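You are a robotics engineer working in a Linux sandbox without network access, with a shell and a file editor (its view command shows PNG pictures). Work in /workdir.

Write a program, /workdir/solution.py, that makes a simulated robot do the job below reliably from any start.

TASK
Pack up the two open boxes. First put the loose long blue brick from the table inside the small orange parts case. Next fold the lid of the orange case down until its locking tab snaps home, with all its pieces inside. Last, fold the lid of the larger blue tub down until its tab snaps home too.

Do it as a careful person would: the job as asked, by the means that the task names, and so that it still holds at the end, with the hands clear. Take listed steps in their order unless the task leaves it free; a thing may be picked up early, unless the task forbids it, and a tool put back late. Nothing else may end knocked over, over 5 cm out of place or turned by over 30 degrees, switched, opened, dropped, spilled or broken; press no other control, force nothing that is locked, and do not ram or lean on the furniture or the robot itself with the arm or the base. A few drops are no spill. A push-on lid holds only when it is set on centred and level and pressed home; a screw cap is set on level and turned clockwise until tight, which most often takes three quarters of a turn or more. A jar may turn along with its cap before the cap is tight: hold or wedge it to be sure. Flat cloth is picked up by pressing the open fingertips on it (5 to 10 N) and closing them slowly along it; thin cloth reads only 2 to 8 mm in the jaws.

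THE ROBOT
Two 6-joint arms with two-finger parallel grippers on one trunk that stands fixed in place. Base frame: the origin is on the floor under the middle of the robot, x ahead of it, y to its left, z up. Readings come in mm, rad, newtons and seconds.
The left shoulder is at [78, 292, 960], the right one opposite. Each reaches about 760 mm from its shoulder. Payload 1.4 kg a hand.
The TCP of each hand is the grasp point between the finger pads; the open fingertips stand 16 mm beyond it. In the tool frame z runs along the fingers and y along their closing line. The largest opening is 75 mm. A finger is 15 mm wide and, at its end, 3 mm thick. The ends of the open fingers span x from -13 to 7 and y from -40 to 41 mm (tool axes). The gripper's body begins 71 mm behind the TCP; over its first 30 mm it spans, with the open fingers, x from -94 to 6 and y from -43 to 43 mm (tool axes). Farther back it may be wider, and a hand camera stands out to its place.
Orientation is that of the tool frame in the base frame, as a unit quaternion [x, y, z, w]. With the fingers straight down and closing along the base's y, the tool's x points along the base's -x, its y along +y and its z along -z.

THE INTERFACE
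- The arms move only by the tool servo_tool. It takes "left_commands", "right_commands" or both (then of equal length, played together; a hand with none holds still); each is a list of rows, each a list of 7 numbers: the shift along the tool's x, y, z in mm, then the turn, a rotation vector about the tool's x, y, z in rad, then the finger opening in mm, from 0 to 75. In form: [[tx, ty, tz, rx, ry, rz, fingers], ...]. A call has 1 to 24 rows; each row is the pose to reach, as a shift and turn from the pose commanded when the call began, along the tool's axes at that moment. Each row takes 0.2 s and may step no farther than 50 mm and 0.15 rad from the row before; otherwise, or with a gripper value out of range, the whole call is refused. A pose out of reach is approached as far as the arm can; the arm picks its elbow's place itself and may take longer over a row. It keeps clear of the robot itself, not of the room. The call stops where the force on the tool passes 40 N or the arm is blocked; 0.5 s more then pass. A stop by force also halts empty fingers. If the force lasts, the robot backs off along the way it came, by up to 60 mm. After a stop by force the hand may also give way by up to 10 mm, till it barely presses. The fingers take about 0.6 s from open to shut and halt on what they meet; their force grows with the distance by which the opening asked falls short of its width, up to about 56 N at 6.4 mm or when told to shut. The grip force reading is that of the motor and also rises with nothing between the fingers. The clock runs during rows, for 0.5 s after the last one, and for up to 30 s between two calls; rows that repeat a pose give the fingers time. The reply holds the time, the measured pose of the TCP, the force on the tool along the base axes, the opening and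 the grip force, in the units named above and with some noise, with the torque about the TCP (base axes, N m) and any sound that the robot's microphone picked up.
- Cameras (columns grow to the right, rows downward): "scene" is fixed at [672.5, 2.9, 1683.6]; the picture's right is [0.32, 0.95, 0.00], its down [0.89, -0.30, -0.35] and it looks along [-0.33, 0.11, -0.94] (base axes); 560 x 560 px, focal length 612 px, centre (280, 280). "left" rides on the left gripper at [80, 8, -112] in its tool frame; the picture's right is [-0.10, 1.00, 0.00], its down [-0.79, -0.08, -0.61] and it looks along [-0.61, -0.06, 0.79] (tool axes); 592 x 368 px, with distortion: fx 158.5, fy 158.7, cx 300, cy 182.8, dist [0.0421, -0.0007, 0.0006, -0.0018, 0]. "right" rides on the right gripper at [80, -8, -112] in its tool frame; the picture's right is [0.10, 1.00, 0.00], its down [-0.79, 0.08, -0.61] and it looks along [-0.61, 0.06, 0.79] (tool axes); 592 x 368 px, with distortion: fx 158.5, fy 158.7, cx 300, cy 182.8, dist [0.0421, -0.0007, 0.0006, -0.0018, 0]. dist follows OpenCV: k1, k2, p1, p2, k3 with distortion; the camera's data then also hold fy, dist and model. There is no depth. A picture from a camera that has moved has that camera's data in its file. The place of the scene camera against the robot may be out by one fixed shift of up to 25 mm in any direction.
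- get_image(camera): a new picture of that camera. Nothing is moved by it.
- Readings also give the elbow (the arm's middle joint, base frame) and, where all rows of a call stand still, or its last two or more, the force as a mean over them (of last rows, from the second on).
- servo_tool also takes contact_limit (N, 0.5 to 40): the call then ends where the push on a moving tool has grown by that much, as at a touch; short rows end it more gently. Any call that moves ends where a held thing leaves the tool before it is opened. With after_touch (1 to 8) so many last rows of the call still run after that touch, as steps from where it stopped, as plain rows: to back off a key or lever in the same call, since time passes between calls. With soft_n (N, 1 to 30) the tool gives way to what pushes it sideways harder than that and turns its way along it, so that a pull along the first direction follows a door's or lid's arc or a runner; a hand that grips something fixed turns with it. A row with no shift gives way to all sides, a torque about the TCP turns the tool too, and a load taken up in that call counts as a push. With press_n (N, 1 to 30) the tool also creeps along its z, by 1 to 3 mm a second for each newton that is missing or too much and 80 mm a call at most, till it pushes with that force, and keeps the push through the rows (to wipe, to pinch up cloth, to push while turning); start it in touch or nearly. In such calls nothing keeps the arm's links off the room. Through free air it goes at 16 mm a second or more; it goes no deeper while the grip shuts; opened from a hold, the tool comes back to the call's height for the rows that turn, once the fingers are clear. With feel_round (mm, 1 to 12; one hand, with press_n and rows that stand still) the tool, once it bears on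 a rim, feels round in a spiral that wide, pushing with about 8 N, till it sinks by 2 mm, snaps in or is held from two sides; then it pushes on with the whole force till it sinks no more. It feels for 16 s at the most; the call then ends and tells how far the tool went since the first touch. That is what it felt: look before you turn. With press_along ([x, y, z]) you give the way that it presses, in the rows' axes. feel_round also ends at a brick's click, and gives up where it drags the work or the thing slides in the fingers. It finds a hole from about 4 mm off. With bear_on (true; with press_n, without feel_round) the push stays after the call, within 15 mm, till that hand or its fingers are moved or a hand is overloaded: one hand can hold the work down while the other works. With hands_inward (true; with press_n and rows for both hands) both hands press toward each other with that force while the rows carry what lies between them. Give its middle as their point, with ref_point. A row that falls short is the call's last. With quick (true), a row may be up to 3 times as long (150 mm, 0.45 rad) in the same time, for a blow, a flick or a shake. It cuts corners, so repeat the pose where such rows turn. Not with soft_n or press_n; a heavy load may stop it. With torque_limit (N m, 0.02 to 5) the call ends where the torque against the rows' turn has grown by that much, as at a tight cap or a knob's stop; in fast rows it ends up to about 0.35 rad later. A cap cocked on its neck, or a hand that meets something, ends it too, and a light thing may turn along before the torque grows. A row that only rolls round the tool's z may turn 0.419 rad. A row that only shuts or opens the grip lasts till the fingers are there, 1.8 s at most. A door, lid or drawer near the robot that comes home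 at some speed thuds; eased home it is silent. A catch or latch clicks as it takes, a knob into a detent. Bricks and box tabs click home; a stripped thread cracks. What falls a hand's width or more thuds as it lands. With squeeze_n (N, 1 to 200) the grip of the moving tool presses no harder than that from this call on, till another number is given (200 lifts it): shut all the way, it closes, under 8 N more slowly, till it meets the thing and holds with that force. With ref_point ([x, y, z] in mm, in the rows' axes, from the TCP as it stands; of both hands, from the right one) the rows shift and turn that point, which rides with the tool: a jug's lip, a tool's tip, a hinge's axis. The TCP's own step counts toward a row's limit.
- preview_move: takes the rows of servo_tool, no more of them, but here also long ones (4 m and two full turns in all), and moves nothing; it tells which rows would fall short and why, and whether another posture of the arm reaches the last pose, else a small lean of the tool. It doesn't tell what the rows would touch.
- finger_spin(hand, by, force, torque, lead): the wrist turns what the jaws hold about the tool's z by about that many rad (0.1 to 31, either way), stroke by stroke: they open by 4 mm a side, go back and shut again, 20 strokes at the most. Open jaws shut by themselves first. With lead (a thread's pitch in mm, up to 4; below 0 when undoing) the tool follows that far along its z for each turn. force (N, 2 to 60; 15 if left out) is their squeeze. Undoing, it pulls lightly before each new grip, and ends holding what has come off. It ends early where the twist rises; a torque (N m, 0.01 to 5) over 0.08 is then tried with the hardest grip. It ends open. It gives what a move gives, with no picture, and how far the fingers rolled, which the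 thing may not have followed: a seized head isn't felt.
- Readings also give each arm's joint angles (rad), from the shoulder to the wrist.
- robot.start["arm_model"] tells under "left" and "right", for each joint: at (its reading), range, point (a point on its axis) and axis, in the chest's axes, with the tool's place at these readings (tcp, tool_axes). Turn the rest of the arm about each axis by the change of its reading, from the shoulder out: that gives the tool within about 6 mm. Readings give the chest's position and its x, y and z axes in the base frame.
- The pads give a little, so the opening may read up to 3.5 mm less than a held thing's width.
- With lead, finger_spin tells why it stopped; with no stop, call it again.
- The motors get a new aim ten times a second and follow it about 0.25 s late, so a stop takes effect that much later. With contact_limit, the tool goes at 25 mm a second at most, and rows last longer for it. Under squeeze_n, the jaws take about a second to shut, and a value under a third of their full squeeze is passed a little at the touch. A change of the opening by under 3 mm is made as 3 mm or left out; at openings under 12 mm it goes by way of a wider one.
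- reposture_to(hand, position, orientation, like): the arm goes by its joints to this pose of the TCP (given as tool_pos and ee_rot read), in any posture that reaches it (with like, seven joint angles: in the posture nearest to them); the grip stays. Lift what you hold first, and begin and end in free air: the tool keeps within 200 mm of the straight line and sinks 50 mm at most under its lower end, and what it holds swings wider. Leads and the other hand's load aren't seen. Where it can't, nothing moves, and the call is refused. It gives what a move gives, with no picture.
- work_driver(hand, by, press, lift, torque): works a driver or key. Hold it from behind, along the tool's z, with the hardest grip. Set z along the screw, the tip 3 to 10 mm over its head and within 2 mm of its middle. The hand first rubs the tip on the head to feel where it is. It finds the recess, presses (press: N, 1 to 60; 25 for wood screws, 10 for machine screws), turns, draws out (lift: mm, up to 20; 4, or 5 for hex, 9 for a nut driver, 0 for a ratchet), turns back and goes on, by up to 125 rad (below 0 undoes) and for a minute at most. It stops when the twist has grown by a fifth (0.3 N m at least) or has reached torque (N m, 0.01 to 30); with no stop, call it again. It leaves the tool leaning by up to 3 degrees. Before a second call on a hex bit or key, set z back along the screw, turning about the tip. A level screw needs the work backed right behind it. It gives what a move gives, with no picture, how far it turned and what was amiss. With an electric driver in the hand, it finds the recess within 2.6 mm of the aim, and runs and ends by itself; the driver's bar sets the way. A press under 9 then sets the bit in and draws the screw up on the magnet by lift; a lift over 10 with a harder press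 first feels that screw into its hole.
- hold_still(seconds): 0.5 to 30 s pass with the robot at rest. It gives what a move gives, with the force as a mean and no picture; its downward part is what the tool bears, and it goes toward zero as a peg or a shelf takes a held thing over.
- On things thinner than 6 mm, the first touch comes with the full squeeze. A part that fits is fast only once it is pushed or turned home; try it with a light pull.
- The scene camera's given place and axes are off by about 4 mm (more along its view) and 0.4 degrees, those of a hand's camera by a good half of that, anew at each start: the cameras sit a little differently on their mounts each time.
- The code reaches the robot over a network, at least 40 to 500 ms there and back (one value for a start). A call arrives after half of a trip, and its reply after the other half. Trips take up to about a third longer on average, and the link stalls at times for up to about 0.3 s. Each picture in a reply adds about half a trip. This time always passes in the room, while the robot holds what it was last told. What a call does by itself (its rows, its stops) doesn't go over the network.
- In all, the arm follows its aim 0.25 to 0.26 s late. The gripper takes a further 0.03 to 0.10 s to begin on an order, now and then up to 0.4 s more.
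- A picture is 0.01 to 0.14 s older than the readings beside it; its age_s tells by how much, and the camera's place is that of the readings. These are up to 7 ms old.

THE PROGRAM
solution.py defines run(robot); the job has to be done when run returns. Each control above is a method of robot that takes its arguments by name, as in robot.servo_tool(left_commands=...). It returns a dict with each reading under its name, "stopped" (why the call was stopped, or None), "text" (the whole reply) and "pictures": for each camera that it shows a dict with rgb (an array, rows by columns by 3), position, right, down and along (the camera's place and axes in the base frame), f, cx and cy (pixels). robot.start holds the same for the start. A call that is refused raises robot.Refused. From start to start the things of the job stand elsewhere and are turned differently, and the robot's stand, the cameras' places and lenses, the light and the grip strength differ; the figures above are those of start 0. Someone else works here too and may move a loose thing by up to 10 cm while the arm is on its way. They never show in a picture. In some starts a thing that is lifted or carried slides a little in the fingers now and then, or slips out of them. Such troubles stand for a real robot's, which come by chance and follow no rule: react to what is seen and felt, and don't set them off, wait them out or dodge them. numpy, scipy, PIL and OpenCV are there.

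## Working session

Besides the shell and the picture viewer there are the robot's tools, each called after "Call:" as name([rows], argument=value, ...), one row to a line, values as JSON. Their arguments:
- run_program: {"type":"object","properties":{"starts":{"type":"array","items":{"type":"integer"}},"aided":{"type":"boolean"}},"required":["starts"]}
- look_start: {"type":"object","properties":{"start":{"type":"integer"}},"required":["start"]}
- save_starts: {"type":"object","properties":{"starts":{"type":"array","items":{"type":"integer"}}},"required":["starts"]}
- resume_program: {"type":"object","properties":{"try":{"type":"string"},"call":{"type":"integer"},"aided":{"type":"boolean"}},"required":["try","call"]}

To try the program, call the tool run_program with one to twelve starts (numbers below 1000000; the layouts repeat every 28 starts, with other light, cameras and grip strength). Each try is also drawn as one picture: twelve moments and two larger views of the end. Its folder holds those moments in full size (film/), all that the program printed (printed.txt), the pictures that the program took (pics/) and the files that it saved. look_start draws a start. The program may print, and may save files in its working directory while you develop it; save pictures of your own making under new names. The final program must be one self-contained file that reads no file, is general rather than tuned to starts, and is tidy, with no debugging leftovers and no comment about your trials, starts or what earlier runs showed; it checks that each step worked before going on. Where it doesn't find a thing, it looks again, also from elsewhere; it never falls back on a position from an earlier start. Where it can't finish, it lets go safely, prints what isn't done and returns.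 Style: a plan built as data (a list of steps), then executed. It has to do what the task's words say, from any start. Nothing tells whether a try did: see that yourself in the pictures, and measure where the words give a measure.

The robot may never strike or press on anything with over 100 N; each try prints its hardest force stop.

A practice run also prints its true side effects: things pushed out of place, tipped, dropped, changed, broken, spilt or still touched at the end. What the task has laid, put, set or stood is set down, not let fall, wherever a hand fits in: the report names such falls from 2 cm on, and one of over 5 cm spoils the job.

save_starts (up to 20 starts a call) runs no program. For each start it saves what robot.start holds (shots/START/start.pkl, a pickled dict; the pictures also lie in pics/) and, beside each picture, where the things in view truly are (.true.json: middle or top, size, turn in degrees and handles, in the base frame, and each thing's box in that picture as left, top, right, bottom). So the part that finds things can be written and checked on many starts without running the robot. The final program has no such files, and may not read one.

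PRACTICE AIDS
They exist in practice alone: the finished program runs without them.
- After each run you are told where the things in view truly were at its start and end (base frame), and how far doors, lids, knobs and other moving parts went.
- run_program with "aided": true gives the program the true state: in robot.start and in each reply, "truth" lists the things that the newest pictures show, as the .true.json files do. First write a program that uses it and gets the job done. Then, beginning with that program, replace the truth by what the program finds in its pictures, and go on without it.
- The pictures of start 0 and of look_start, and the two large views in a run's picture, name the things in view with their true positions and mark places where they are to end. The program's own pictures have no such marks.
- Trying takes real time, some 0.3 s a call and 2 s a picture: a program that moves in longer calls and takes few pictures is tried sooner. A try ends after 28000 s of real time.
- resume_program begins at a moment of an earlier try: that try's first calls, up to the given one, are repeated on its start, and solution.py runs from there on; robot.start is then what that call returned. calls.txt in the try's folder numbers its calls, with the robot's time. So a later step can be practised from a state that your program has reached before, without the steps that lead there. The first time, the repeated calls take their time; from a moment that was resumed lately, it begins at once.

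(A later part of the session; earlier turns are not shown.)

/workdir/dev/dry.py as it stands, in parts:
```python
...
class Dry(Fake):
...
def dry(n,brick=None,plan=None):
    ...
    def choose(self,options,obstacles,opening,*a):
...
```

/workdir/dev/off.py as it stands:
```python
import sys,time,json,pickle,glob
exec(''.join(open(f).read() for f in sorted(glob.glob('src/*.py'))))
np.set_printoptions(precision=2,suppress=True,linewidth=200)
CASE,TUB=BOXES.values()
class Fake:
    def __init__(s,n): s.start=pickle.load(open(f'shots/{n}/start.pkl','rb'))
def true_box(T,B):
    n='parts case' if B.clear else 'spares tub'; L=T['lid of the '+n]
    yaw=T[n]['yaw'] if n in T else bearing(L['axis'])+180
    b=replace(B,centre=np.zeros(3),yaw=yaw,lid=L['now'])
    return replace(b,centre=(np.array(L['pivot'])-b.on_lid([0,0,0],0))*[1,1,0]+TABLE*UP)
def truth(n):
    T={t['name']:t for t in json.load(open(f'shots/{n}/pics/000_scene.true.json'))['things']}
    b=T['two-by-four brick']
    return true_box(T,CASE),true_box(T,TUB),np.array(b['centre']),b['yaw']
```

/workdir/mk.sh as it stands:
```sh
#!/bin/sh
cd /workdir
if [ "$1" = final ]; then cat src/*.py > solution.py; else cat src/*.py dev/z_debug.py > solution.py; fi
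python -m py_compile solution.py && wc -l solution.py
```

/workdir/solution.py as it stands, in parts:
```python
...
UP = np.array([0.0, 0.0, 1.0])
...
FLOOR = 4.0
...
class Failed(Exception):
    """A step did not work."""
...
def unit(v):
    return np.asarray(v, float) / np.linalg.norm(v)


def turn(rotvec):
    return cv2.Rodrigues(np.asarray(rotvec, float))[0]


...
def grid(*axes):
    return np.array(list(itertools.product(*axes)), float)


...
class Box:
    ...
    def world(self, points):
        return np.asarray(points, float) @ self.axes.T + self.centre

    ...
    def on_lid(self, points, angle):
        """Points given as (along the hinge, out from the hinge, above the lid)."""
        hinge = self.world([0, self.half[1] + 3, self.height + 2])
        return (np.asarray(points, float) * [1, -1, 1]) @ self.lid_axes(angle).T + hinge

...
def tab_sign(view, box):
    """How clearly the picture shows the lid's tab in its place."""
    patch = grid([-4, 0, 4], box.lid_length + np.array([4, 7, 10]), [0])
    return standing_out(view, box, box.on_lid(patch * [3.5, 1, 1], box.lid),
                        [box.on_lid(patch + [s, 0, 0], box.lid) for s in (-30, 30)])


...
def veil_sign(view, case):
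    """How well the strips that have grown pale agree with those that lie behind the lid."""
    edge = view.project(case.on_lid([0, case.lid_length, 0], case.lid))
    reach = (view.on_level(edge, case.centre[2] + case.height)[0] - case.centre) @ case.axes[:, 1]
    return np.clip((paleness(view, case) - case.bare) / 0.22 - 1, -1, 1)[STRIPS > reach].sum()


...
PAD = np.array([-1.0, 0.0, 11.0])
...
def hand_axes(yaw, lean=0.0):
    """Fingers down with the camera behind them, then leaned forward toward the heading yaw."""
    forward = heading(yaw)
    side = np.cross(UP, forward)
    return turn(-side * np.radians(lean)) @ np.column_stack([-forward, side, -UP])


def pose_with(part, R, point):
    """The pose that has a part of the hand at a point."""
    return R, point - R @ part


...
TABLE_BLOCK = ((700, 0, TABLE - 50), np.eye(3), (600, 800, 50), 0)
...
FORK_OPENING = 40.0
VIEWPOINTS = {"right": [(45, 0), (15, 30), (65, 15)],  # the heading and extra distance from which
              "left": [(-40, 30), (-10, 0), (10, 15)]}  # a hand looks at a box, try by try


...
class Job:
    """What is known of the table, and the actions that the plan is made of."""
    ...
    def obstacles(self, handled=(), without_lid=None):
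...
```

Call:
run_program(starts=[56,70,71,75])

```text
start 56: the program ran to its end; ended at 194 s after 95 calls; force stops 0; side effects: none; picture: runs/012_start56/film.png
truly, at the start (base frame, mm): two-by-four brick middle [377.0, 69.0, 766.0], turned 141.0 degrees; parts case middle [577.0, -125.0, 782.0], turned 49.0 degrees; lid of the parts case middle [516.0, -71.0, 857.0], turned to 115.0 degrees (shut 0.0, open 115.0); lid of the spares tub middle [631.0, 218.0, 907.0], turned to 115.0 degrees (shut 0.0, open 115.0); empty parts bag middle [456.0, -46.0, 762.0], its own corners [[375.0, -50.0, 761.0], [440.0, -126.0, 760.0], [536.0, -40.0, 763.0], [474.0, 33.0, 761.0]], 100% lying open; one-by-four brick middle [527.0, -155.0, 770.0], turned 133.0 degrees; one-by-four brick middle [534.0, -144.0, 770.0], turned 141.0 degrees; two-by-two brick middle [543.0, -122.0, 770.0], turned 64.0 degrees; spares tub middle [553.0, 296.0, 798.0], turned -135.0 degrees; two-by-four plate middle [563.0, -163.0, 766.0], turned 54.0 degrees; two-by-two brick middle [571.0, -189.0, 770.0], turned 129.0 degrees; one-by-two brick middle [592.0, -167.0, 770.0], turned 74.0 degrees; one-by-two tile middle [669.0, 129.0, 766.0], turned -119.0 degrees; dark grey one-by-two plate middle [638.0, -15.0, 766.0], turned -125.0 degrees; one-by-four tile middle [670.0, 90.0, 766.0], turned -103.0 degrees
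truly, at the end (base frame, mm): two-by-four brick middle [617.0, -88.0, 770.0], turned 42.0 degrees; parts case middle [586.0, -120.0, 782.0], turned 50.0 degrees; lid of the parts case middle [590.0, -124.0, 802.0], turned to -0.0 degrees (shut 0.0, open 115.0); lid of the spares tub middle [548.0, 297.0, 834.0], turned to -0.0 degrees (shut 0.0, open 115.0); spares tub middle [551.0, 294.0, 798.0], turned -132.0 degrees; one-by-four brick middle [535.0, -150.0, 770.0], turned 134.0 degrees; one-by-four brick middle [542.0, -139.0, 770.0], turned 143.0 degrees; two-by-two brick middle [581.0, -183.0, 770.0], turned 130.0 degrees
truly, parts that move: lid of the parts case turns from 0 (shut) to 115 (open) degrees: 115 at the start, -0 to 115 on the way, -0 at the end; lid of the spares tub turns from 0 (shut) to 115 (open) degrees: 115 at the start, -0 to 115 on the way, -0 at the end
The blue brick is in the orange case, and both boxes are snapped shut.

start 70: the program ran to its end; ended at 196 s after 89 calls; force stops 0; side effects: none; picture: runs/012_start70/film.png
truly, at the start (base frame, mm): two-by-four brick middle [448.0, 30.0, 766.0], turned -54.0 degrees; parts case middle [598.0, -172.0, 782.0], turned 39.0 degrees; lid of the parts case middle [548.0, -108.0, 857.0], turned to 115.0 degrees (shut 0.0, open 115.0); lid of the spares tub middle [666.0, 183.0, 907.0], turned to 115.0 degrees (shut 0.0, open 115.0); empty parts bag middle [491.0, -81.0, 762.0], its own corners [[410.0, -86.0, 761.0], [475.0, -161.0, 760.0], [572.0, -75.0, 763.0], [509.0, -3.0, 761.0]], 100% lying open; one-by-four brick middle [543.0, -193.0, 770.0], turned 123.0 degrees; one-by-four brick middle [552.0, -183.0, 770.0], turned 131.0 degrees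; two-by-two brick middle [565.0, -163.0, 770.0], turned 54.0 degrees; two-by-four plate middle [577.0, -207.0, 766.0], turned 44.0 degrees; two-by-two brick middle [581.0, -234.0, 770.0], turned 119.0 degrees; spares tub middle [588.0, 260.0, 798.0], turned -135.0 degrees; one-by-two brick middle [605.0, -216.0, 770.0], turned 64.0 degrees
truly, at the end (base frame, mm): two-by-four brick middle [642.0, -143.0, 770.0], turned 32.0 degrees; parts case middle [605.0, -170.0, 782.0], turned 42.0 degrees; lid of the parts case middle [608.0, -174.0, 802.0], turned to -0.0 degrees (shut 0.0, open 115.0); lid of the spares tub middle [585.0, 262.0, 834.0], turned to -0.0 degrees (shut 0.0, open 115.0); spares tub middle [589.0, 259.0, 798.0], turned -131.0 degrees; one-by-four brick middle [550.0, -196.0, 770.0], turned 127.0 degrees; two-by-two brick middle [591.0, -233.0, 770.0], turned 124.0 degrees; one-by-four brick middle [559.0, -185.0, 770.0], turned 134.0 degrees; two-by-four plate middle [586.0, -206.0, 766.0], turned 47.0 degrees
truly, parts that move: lid of the parts case turns from 0 (shut) to 115 (open) degrees: 115 at the start, -0 to 115 on the way, -0 at the end; lid of the spares tub turns from 0 (shut) to 115 (open) degrees: 115 at the start, -0 to 115 on the way, -0 at the end
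The blue brick is in the orange case, and both boxes are snapped shut.

start 71: the program ran to its end; ended at 208 s after 98 calls; force stops 0; side effects: none; picture: runs/012_start71/film.png
truly, at the start (base frame, mm): two-by-four brick middle [450.0, 105.0, 766.0], turned -13.0 degrees; parts case middle [637.0, -213.0, 782.0], turned 44.0 degrees; lid of the parts case middle [581.0, -154.0, 857.0], turned to 115.0 degrees (shut 0.0, open 115.0); lid of the spares tub middle [701.0, 147.0, 907.0], turned to 115.0 degrees (shut 0.0, open 115.0); empty parts bag middle [527.0, -117.0, 762.0], its own corners [[445.0, -121.0, 761.0], [510.0, -197.0, 760.0], [607.0, -110.0, 763.0], [544.0, -38.0, 761.0]], 100% lying open; one-by-four brick middle [584.0, -238.0, 770.0], turned 128.0 degrees; one-by-four brick middle [592.0, -228.0, 770.0], turned 136.0 degrees; two-by-two brick middle [603.0, -206.0, 770.0], turned 59.0 degrees; two-by-four plate middle [619.0, -249.0, 766.0], turned 49.0 degrees; two-by-two brick middle [625.0, -275.0, 770.0], turned 124.0 degrees; one-by-two brick middle [648.0, -255.0, 770.0], turned 69.0 degrees
truly, at the end (base frame, mm): two-by-four brick middle [684.0, -187.0, 770.0], turned 41.0 degrees; parts case middle [643.0, -216.0, 782.0], turned 42.0 degrees; lid of the parts case middle [646.0, -220.0, 802.0], turned to -0.0 degrees (shut 0.0, open 115.0); lid of the spares tub middle [631.0, 228.0, 834.0], turned to -0.0 degrees (shut 0.0, open 115.0); one-by-four brick middle [589.0, -239.0, 770.0], turned 126.0 degrees; one-by-four brick middle [598.0, -230.0, 770.0], turned 134.0 degrees; two-by-two brick middle [629.0, -278.0, 770.0], turned 122.0 degrees; two-by-four plate middle [624.0, -252.0, 766.0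], turned 47.0 degrees
truly, parts that move: lid of the parts case turns from 0 (shut) to 115 (open) degrees: 115 at the start, -0 to 115 on the way, -0 at the end; lid of the spares tub turns from 0 (shut) to 115 (open) degrees: 115 at the start, -0 to 115 on the way, -0 at the end
The blue brick is in the orange case, and both boxes are snapped shut.

start 75: the program ran to its end; ended at 190 s after 93 calls; force stops 0; side effects: none; picture: runs/012_start75/film.png
truly, at the start (base frame, mm): two-by-four brick middle [549.0, -2.0, 766.0], turned 87.0 degrees; parts case middle [603.0, -229.0, 782.0], turned 41.0 degrees; lid of the parts case middle [550.0, -168.0, 857.0], turned to 115.0 degrees (shut 0.0, open 115.0); lid of the spares tub middle [666.0, 112.0, 907.0], turned to 115.0 degrees (shut 0.0, open 115.0); empty parts bag middle [491.0, -152.0, 762.0], its own corners [[410.0, -157.0, 761.0], [475.0, -232.0, 760.0], [572.0, -146.0, 763.0], [509.0, -73.0, 761.0]], 100% lying open; one-by-four brick middle [549.0, -253.0, 770.0], turned 125.0 degrees; one-by-four brick middle [558.0, -243.0, 770.0], turned 133.0 degrees; two-by-two brick middle [570.0, -222.0, 770.0], turned 56.0 degrees; two-by-four plate middle [584.0, -265.0, 766.0], turned 46.0 degrees; two-by-two brick middle [588.0, -292.0, 770.0], turned 121.0 degrees; one-by-two brick middle [612.0, -273.0, 770.0], turned 66.0 degrees; spares tub middle [588.0, 189.0, 798.0], turned -135.0 degrees
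truly, at the end (base frame, mm): two-by-four brick middle [654.0, -204.0, 770.0], turned 131.0 degrees; parts case middle [614.0, -230.0, 782.0], turned 40.0 degrees; lid of the parts case middle [618.0, -234.0, 802.0], turned to -0.0 degrees (shut 0.0, open 115.0); lid of the spares tub middle [609.0, 195.0, 834.0], turned to -0.0 degrees (shut 0.0, open 115.0); one-by-four brick middle [560.0, -251.0, 770.0], turned 123.0 degrees; one-by-four brick middle [566.0, -240.0, 770.0], turned 127.0 degrees; two-by-two brick middle [599.0, -293.0, 770.0], turned 120.0 degrees; empty parts bag middle [491.0, -152.0, 762.0], its own corners [[410.0, -157.0, 761.0], [475.0, -232.0, 760.0], [572.0, -146.0, 763.0], [509.0, -73.0, 761.0]], 100% lying open; two-by-four plate middle [593.0, -264.0, 766.0], turned 44.0 degrees; two-by-two brick middle [580.0, -221.0, 770.0], turned 48.0 degrees; one-by-two brick middle [626.0, -281.0, 770.0], turned 50.0 degrees
truly, parts that move: lid of the parts case turns from 0 (shut) to 115 (open) degrees: 115 at the start, -0 to 115 on the way, -0 at the end; lid of the spares tub turns from 0 (shut) to 115 (open) degrees: 115 at the start, -0 to 115 on the way, -0 at the end
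The blue brick is in the orange case, and both boxes are snapped shut.
```

```bash
cd /workdir && grep -h 'place_brick>travel\|place_brick>align' -A0 runs/012_*/debug.txt | cut -c1-150; sed -n '/STEP fold down the lid of the blue tub/,$p' runs/012_start75/debug.txt | cut -c1-185
```

```text
 23 t=50.9 r place_brick>travel n=16 tip=[488.8  -6.6 942.8] lag=[-2.  -0.2 -7.6] [-0.8  0.6  0.4] F=[-9.2, -5.4, -5.4] op=15.2/56.4
 24 t=53.4 r place_brick>travel n=9 tip=[ 606.4 -100.2  827.1] lag=[-3.2 -0.5  2.9] [-0.3  0.4 -0.4] F=[-11.6, -3.1, -1.3] op=15.2/56.1
 25 PIC right place_brick>align 
--
 20 t=51.9 r place_brick>travel n=16 tip=[486.8  -4.6 916.1] lag=[-1.9  1.7 -7.6] [-0.7  0.8 -0.2] F=[0.3, 0.7, -0.9] op=15.0/49.5
 21 t=55.8 r place_brick>travel n=16 tip=[ 633.6 -124.2  936.7] lag=[-2.   1.2  3.3] [ 0.1 -0.4 -0.2] F=[-13.0, -3.9, -3.0] op=15.0/50.1
 22 t=57.9 r place_brick>travel n=5 tip=[ 644.9 -143.5  831.2] lag=[0.6 0.8 6.5] [-0.1 -0.5 -0.1] F=[7.7, 1.7, 0.7] op=15.0/49.6
 23 PIC right place_brick>align 
--
 27 t=57.3 r place_brick>travel n=16 tip=[592.6 -52.8 908.5] lag=[ -2.   -0.9 -11.5] [-0.5  1.2 -0.3] F=[-1.8, -0.2, -1.7] op=14.7/54.4
 28 t=61.0 r place_brick>travel n=15 tip=[ 673.  -184.9  830.6] lag=[0.2 1.1 5.1] [-0.3 -0.6 -0.4] F=[-14.3, -0.9, -0.5] op=14.7/54.2
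 29 PIC right place_brick>align 
--
 25 t=51.7 r place_brick>travel n=16 tip=[ 611.9 -126.8  961.4] lag=[-1.7  0.6  8.3] [ 0.4 -0.8 -0.4] F=[-0.3, 0.5, 2.1] op=31.0/53.0
 26 t=53.9 r place_brick>travel n=8 tip=[ 635.8 -188.2  830.2] lag=[0.6 1.  5.3] [ 0.2 -0.8 -0.1] F=[-15.8, -0.2, -1.4] op=31.0/53.3
 27 PIC right place_brick>align 
STEP fold down the lid of the blue tub
 64 t=127.6 r fold_lid>face>peer>travel n=16 tip=[ 526.9   38.1 1003.8] lag=[ 3.9 -1.5 -6.2] [-0.3  0.7 -0.8] F=[9.5, 5.7, 2.6] op=0.0/36.5
 65 t=130.0 r fold_lid>face>peer>travel n=9 tip=[518.4 137.8 943.8] lag=[-1.  -3.9  4. ] [ 0.1  0.4 -0.8] F=[-8.0, -8.4, -1.6] op=0.0/37.0
 66 PIC right fold_lid>face>align 
       hand_error [-3.4  2.9 -5.3] [-15.3   8.5 -17.4] share=1.00
 67 t=136.1 r fold_lid>travel n=16 tip=[585.   14.1 977.3] lag=[-3.3 -2.   4.1] [0.2 0.1 0.1] F=[-5.1, -2.2, -0.3] op=60.1/0.0
 68 t=136.9 r fold_lid>settle n=1 tip=[588.7  15.3 975. ] lag=[-2.3 -2.4  5.2] [0.3 0.  0.1] F=[-12.4, -4.3, -0.8] op=60.1/0.1
 69 t=138.5 r fold_lid n=5 tip=[616.7  56.3 951.8] lag=[-0.2 -2.9  7.2] [ 0.2 -1.1  0.3] F=[-9.6, -4.3, -2.0] op=60.1/0.2
 70 t=139.3 r fold_lid>settle n=1 tip=[615.7  57.6 949.2] lag=[ 0.8 -2.6  7.8] [ 0.2 -1.2  0.2] F=[-9.7, -3.7, -1.0] op=60.1/0.2
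 71 t=140.9 r fold_lid>grip n=3 tip=[615.5  57.1 948.6] lag=[ 0.5 -3.   7.3] [-0.1 -0.8 -0.1] F=[-5.3, -1.4, -0.2] op=2.5/53.1
 72 t=144.8 r fold_lid n=16 tip=[568.5 107.4 960.7] lag=[ 1.   0.2 11.4] [ 0.9 -0.3  0.2] F=[1.8, 0.7, 3.9] op=2.5/53.3
 73 t=148.6 r fold_lid n=16 tip=[524.1 151.9 933.2] lag=[ 0.1  1.7 11.7] [ 1.  -0.1  0.7] F=[-0.5, 0.1, 3.1] op=2.5/52.7
 74 t=151.2 r fold_lid n=10 tip=[504.4 170.9 898.3] lag=[0.  1.4 8.9] [ 0.5 -0.2  0.6] F=[2.2, 2.3, 2.1] op=2.5/52.5
 75 t=153.7 r fold_lid n=9 tip=[500.8 171.9 870.7] lag=[-0.4 -0.8  2.1] [-0.6  0.4  0.5] F=[-1.4, -4.3, 0.9] op=39.6/0.0
 76 t=155.5 r fold_lid n=6 tip=[451.2 151.6 891.4] lag=[ 1.1 -1.2 -7.4] [-1.3  0.8  0.2] F=[3.7, 4.3, -2.1] op=39.6/0.1
 77 t=159.4 r fold_lid>look_over>park>park n=16 tip=[ 511.9 -278.5  909.8] lag=[ 3.1  0.7 -4.1] [-0.2  0.3  0.1] F=[2.8, 1.1, -0.2] op=39.6/0.1
 78 t=162.5 r fold_lid>look_over>park>park n=12 tip=[ 271.8 -416.8  967.1] lag=[ 3.3 -1.2 -0.2] [0.1 0.3 0.7] F=[5.4, -0.6, 2.1] op=39.6/0.1
 79 PIC scene fold_lid>look_over 
       find_box_again [600.7 205.7 771.9] -129.7 lid=2.6 share=0.95
STEP snap the blue tub shut
 80 t=169.6 l snap_lid>press_lid>face>peer>travel n=14 tip=[549.3 250.4 987.7] lag=[-2.1  3.2  2.5] [0.1 0.  0.7] F=[-4.1, 0.2, -1.0] op=0.0/41.1
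 81 PIC left snap_lid>press_lid>face>align 
       hand_error [ 0.7  0.6 -1.7] [-2.9 10.5 -2.1] share=0.92
 82 t=174.2 l snap_lid>press_lid>travel n=10 tip=[578.1 226.1 925.1] lag=[0.3 1.5 4.9] [-0.1 -0.2 -0.2] F=[-7.5, 1.8, -1.4] op=0.0/41.5
 83 t=176.0 l snap_lid>press_lid n=6 tip=[556.4 241.7 857.1] lag=[-0.4 -0.3 -6.8] [0.3 1.1 0.2] F=[2.8, -1.5, 0.6] op=0.0/40.5
 84 t=176.8 l snap_lid>press_lid>settle n=1 tip=[557.1 241.6 864.2] lag=[-0.4 -0.5 -5.4] [0.2 0.8 0.1] F=[3.5, -0.7, -0.9] op=0.0/40.7
 85 t=178.2 l snap_lid>press_lid>touch_down n=4 tip=[559.4 241.4 852.5] lag=[ 1.7 -0.6  5.6] [ 0.1 -0.3  0. ] F=[0.8, -0.1, 1.7] op=0.0/40.8
 86 t=179.2 l snap_lid>press_lid>touch_down n=2 tip=[560.2 241.1 848.1] lag=[ 2.4 -0.9  8.1] [ 0.1 -0.7  0. ] F=[0.0, 0.1, 2.1] op=0.0/40.6
 87 t=180.3 l snap_lid>press_lid>touch_down n=2 tip=[560.1 241.2 844.1] lag=[ 2.3 -0.8 11.1] [ 0.1 -0.7  0. ] F=[0.0, -1.5, 2.8] op=0.0/40.7
 88 t=181.3 l snap_lid>press_lid>touch_down n=2 tip=[563.1 240.6 843.3] lag=[ 5.1 -1.4 17.2] [-0.1 -1.7  0. ] F=[3.1, -0.3, 6.7] op=0.0/41.5
 89 t=182.7 l snap_lid>press_lid>press_until_click n=4 tip=[562.6 240.1 840.8] lag=[23.2 -3.2 33.8] [-0.8 -6.3  0.1] F=[-4.1, 0.5, 7.6] op=0.0/40.5
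 90 t=183.9 l snap_lid>press_lid>press_until_click n=3 tip=[560.5 239.5 834.4] lag=[34.1 -5.4 43.6] [-1.2 -9.  -0. ] F=[-3.7, 1.2, 10.7] op=0.0/40.7 heard: click
 91 t=185.7 l snap_lid>press_lid>press_until_click n=6 tip=[561.8 239.8 838.1] lag=[-1.2 -0.8 -3.4] [ 0.   0.5 -0.1] F=[1.4, -0.2, -0.3] op=0.0/40.6
 92 t=187.1 l snap_lid>press_lid>rise n=4 tip=[559.6 240.1 877.7] lag=[ -2.    0.3 -10.3] [0.1 0.8 0. ] F=[-0.9, 0.1, -2.5] op=0.0/40.5
STEP take the hands away
 93 t=190.2 l park>park n=12 tip=[283.2 434.2 981.4] lag=[1.3 0.7 0.5] [0.3 0.1 0. ] F=[5.2, 1.9, 2.0] op=0.0/40.9
The blue brick is in the orange case, and both boxes are snapped shut.
```

```bash
cd /workdir && awk 'length>120 {print FILENAME": "FNR": "$0}' src/*.py; sed -n '/def waypoints/,/def travel/p' src/c_arm.py
```

```text
src/b_see.py: 255:         return max([down, *raised], key=lambda b: tab_sign(view, b) + veil_sign(view, b) / 4 + 0.15 * (b.lid == box.lid))
src/b_see.py: 317:                                 x_scale=[1, 1, 4, 0.05], bounds=([-np.inf] * 3 + [0.8], [np.inf] * 3 + [1.25]), max_nfev=25)
src/b_see.py: 350:     return case.world(grid(half * np.arange(4, case.half[0] - 3), np.arange(3 - case.half[1], case.half[1] - 2), [FLOOR + 8]))
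src/c_arm.py: 13:                       + [(-44, 0, -125, 34), (-44, 0, -166, 36), (15, 0, -135, 14), (48, 0, -132, 14), (87, 0, -125, 24)])
src/c_arm.py: 171:         return Rotation.from_quat(self.reply[self.side + "_ee_rot"]).as_matrix(), np.array(self.reply[self.side + "_tool_pos"])
src/d_steps.py: 18:     return np.column_stack([x, np.cross(z, x), z]), box.on_lid([end * (box.half[0] - 10), box.lid_length - 24, 0], angle)
src/d_steps.py: 226:         poses = (pose_with(PAD, hand_axes(middle + skew, lean), spot + 30 * UP) for skew, lean in grid((0, -20, 20), (10, 20, 30)))
src/d_steps.py: 227:         above, = arm.choose([(n / 10, [pose]) for n, pose in enumerate(poses)], self.obstacles([TABLE_BLOCK]), arm.width)
src/d_steps.py: 236:             poses = [pose_with(PAD, R, case.world([self.empty_half * x, 0, z])) for z in (case.height + 28, 30, FLOOR + 5)]
    def waypoints(self, start, goal):
        """Postures to pass through, and what it costs to use each.

        What the hand holds is kept low and over the line between the two ends, and so over the table.
        """
        (R0, p0), (R1, p1) = self.chain.pose(start), self.chain.pose(goal)
        poses = []
        for R, p in ((R0, p0), (R1, p1)):
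            inward = unit((self.chain.points[0] - p) * [1, 1, 0])
            poses += [(R, p + up * UP + back * inward) for up, back in grid([0, 50, 110], [0, 70, 160])[1:]]
        if self.holds:
            for part, up, lean in grid([0, 0.3, 0.6, 0.85], [60, 120, 170], [0, 0.3]):
                poses.append((turn(lean * np.cross(UP, inward)) @ R1, p0 + (p1 - p0) * part + up * UP))
        nodes = [start, goal, *(q for q in (self.chain.solve(*pose) for pose in poses) if q is not None)]
        nodes += [np.array([yaw, 0.25, 1.6, 1.1, np.pi / 2, 0.0]) for yaw in (start[0], goal[0])]
        places = np.array([self.chain.pose(q)[1] for q in nodes]) - p0
        astray = np.abs(places @ heading(bearing(p1 - p0) + 90))
        return nodes, self.holds * (astray / 100 + np.abs(places[:, 2]) / 1000)

    def route(self, goal, obstacles):
        """Joint postures that lead to the goal posture clear of the obstacles."""
        nodes, tolls = self.waypoints(self.joints, goal)
        allowed = min(25.0, *(self.gap(q, obstacles) for q in nodes[:2])) - 4
        costs = tolls + tolls[:, None]
        costs += [[0.05 + np.linalg.norm((a - b) * [1, 1, 0.7, 0.5, 0.4, 0.3]) for a in nodes] for b in nodes]
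        checked = {}
        while True:
            previous = dijkstra(costs, indices=1, return_predecessors=True)[1]
            path = [0]
            while path[-1] != 1:
                path.append(previous[path[-1]])
            legs = [tuple(sorted(leg)) for leg in zip(path, path[1:])]
            if all(leg in checked for leg in legs):
                break
            for i, j in set(legs) - set(checked):
                way = np.linspace(nodes[i], nodes[j], int(costs[i, j] / 0.04) + 3)
                gaps = np.array([self.gap(q, obstacles) for q in way])
                checked[i, j] = gaps.min()
                crowding = np.mean(np.clip(1 - gaps / 45, 0, None) ** 2)
                costs[i, j] = costs[j, i] = costs[i, j] * (1 + 8 * crowding) + max(allowed - gaps.min(), 0)
        if min(checked[leg] for leg in legs) < min(allowed, 5):
            raise Failed(f"the {self.side} arm finds no free way")
        return [nodes[i] for i in path]

    def travel(self, pose, obstacles):
```

```bash
cd /workdir && python - <<'E'
from dev.ed import *
sub(B,'''        return max([down, *raised], key=lambda b: tab_sign(view, b) + veil_sign(view, b) / 4 + 0.15 * (b.lid == box.lid))
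''','''        return max([down, *raised],
                   key=lambda b: tab_sign(view, b) + veil_sign(view, b) / 4 + 0.15 * (b.lid == box.lid))
''')
sub(B,'''                                x_scale=[1, 1, 4, 0.05], bounds=([-np.inf] * 3 + [0.8], [np.inf] * 3 + [1.25]), max_nfev=25)
''','''                                x_scale=[1, 1, 4, 0.05], max_nfev=25,
                                bounds=([-np.inf] * 3 + [0.8], [np.inf] * 3 + [1.25]))
''')
sub(B,'''    return case.world(grid(half * np.arange(4, case.half[0] - 3), np.arange(3 - case.half[1], case.half[1] - 2), [FLOOR + 8]))
''','''    a, b = case.half
    return case.world(grid(half * np.arange(4, a - 3), np.arange(3 - b, b - 2), [FLOOR + 8]))
''')
sub(C,'''                      + [(-44, 0, -125, 34), (-44, 0, -166, 36), (15, 0, -135, 14), (48, 0, -132, 14), (87, 0, -125, 24)])
''','''                      + [(-44, 0, -125, 34), (-44, 0, -166, 36)]
                      + [(15, 0, -135, 14), (48, 0, -132, 14), (87, 0, -125, 24)])
''')
sub(C,'''        return Rotation.from_quat(self.reply[self.side + "_ee_rot"]).as_matrix(), np.array(self.reply[self.side + "_tool_pos"])
''','''        R = Rotation.from_quat(self.reply[self.side + "_ee_rot"]).as_matrix()
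        return R, np.array(self.reply[self.side + "_tool_pos"])
''')
sub(C,'''        if self.holds:
            for part, up, lean in grid([0, 0.3, 0.6, 0.85], [60, 120, 170], [0, 0.3]):
                poses.append((turn(lean * np.cross(UP, inward)) @ R1, p0 + (p1 - p0) * part + up * UP))
''','''        if self.holds:
            across = unit(np.cross(UP, self.chain.points[0] - p1))
            for part, up, lean in grid([0, 0.3, 0.6, 0.85], [60, 120, 170], [0, 0.3]):
                poses.append((turn(lean * across) @ R1, p0 + (p1 - p0) * part + up * UP))
''')
sub(D,'''    return np.column_stack([x, np.cross(z, x), z]), box.on_lid([end * (box.half[0] - 10), box.lid_length - 24, 0], angle)
''','''    spot = box.on_lid([end * (box.half[0] - 10), box.lid_length - 24, 0], angle)
    return np.column_stack([x, np.cross(z, x), z]), spot
''')
sub(D,'''        poses = (pose_with(PAD, hand_axes(middle + skew, lean), spot + 30 * UP) for skew, lean in grid((0, -20, 20), (10, 20, 30)))
        above, = arm.choose([(n / 10, [pose]) for n, pose in enumerate(poses)], self.obstacles([TABLE_BLOCK]), arm.width)
''','''        options = [(rank / 10, [pose_with(PAD, hand_axes(middle + skew, lean), spot + 30 * UP)])
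                   for rank, (skew, lean) in enumerate(grid((0, -20, 20), (10, 20, 30)))]
        above, = arm.choose(options, self.obstacles([TABLE_BLOCK]), arm.width)
''')
sub(D,'''            poses = [pose_with(PAD, R, case.world([self.empty_half * x, 0, z])) for z in (case.height + 28, 30, FLOOR + 5)]
''','''            spots = case.world(grid([self.empty_half * x], [0], [case.height + 28, 30, FLOOR + 5]))
            poses = [pose_with(PAD, R, spot) for spot in spots]
''')
sub(D,'''VIEWPOINTS = {"right": [(45, 0), (15, 30), (65, 15)],  # the heading and extra distance from which
              "left": [(-40, 30), (-10, 0), (10, 15)]}  # a hand looks at a box, try by try
''','''# The headings and extra distances from which a hand looks at a box: the next one if a step is repeated.
VIEWPOINTS = {"right": [(45, 0), (15, 30), (65, 15)], "left": [(-40, 30), (-10, 0), (10, 15)]}
''')
E
python dev/dry.py 2>&1 | grep -c 'F40$'; python dev/carry.py | grep -c 'edge  *-'; cat > /tmp/relay.py <<'E'
__name__='x'
exec(open('dev/dry.py').read())
g=Job.grasp_poses; first=[1]
def grasp_poses(s,a,b):
    if first: first.pop(); raise Failed('x')
    return g(s,a,b)
Job.grasp_poses=grasp_poses
dry(27,plan=2)
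E
python /tmp/relay.py; ./mk.sh final; grep -c 'open(\|pickle\|_DBG' solution.py; md5sum solution.py; cp solution.py /tmp/final_v1.py
```

```text
28
0
27 66s cpu1 peerr(30,40 g52) graspl(23,0 g21) set_al(5,10 g70) graspr(5,20 g67) placer(48,25 g15)
1260 solution.py
0
072f37566822a2c2d6f8510f18b3c36e  solution.py
```

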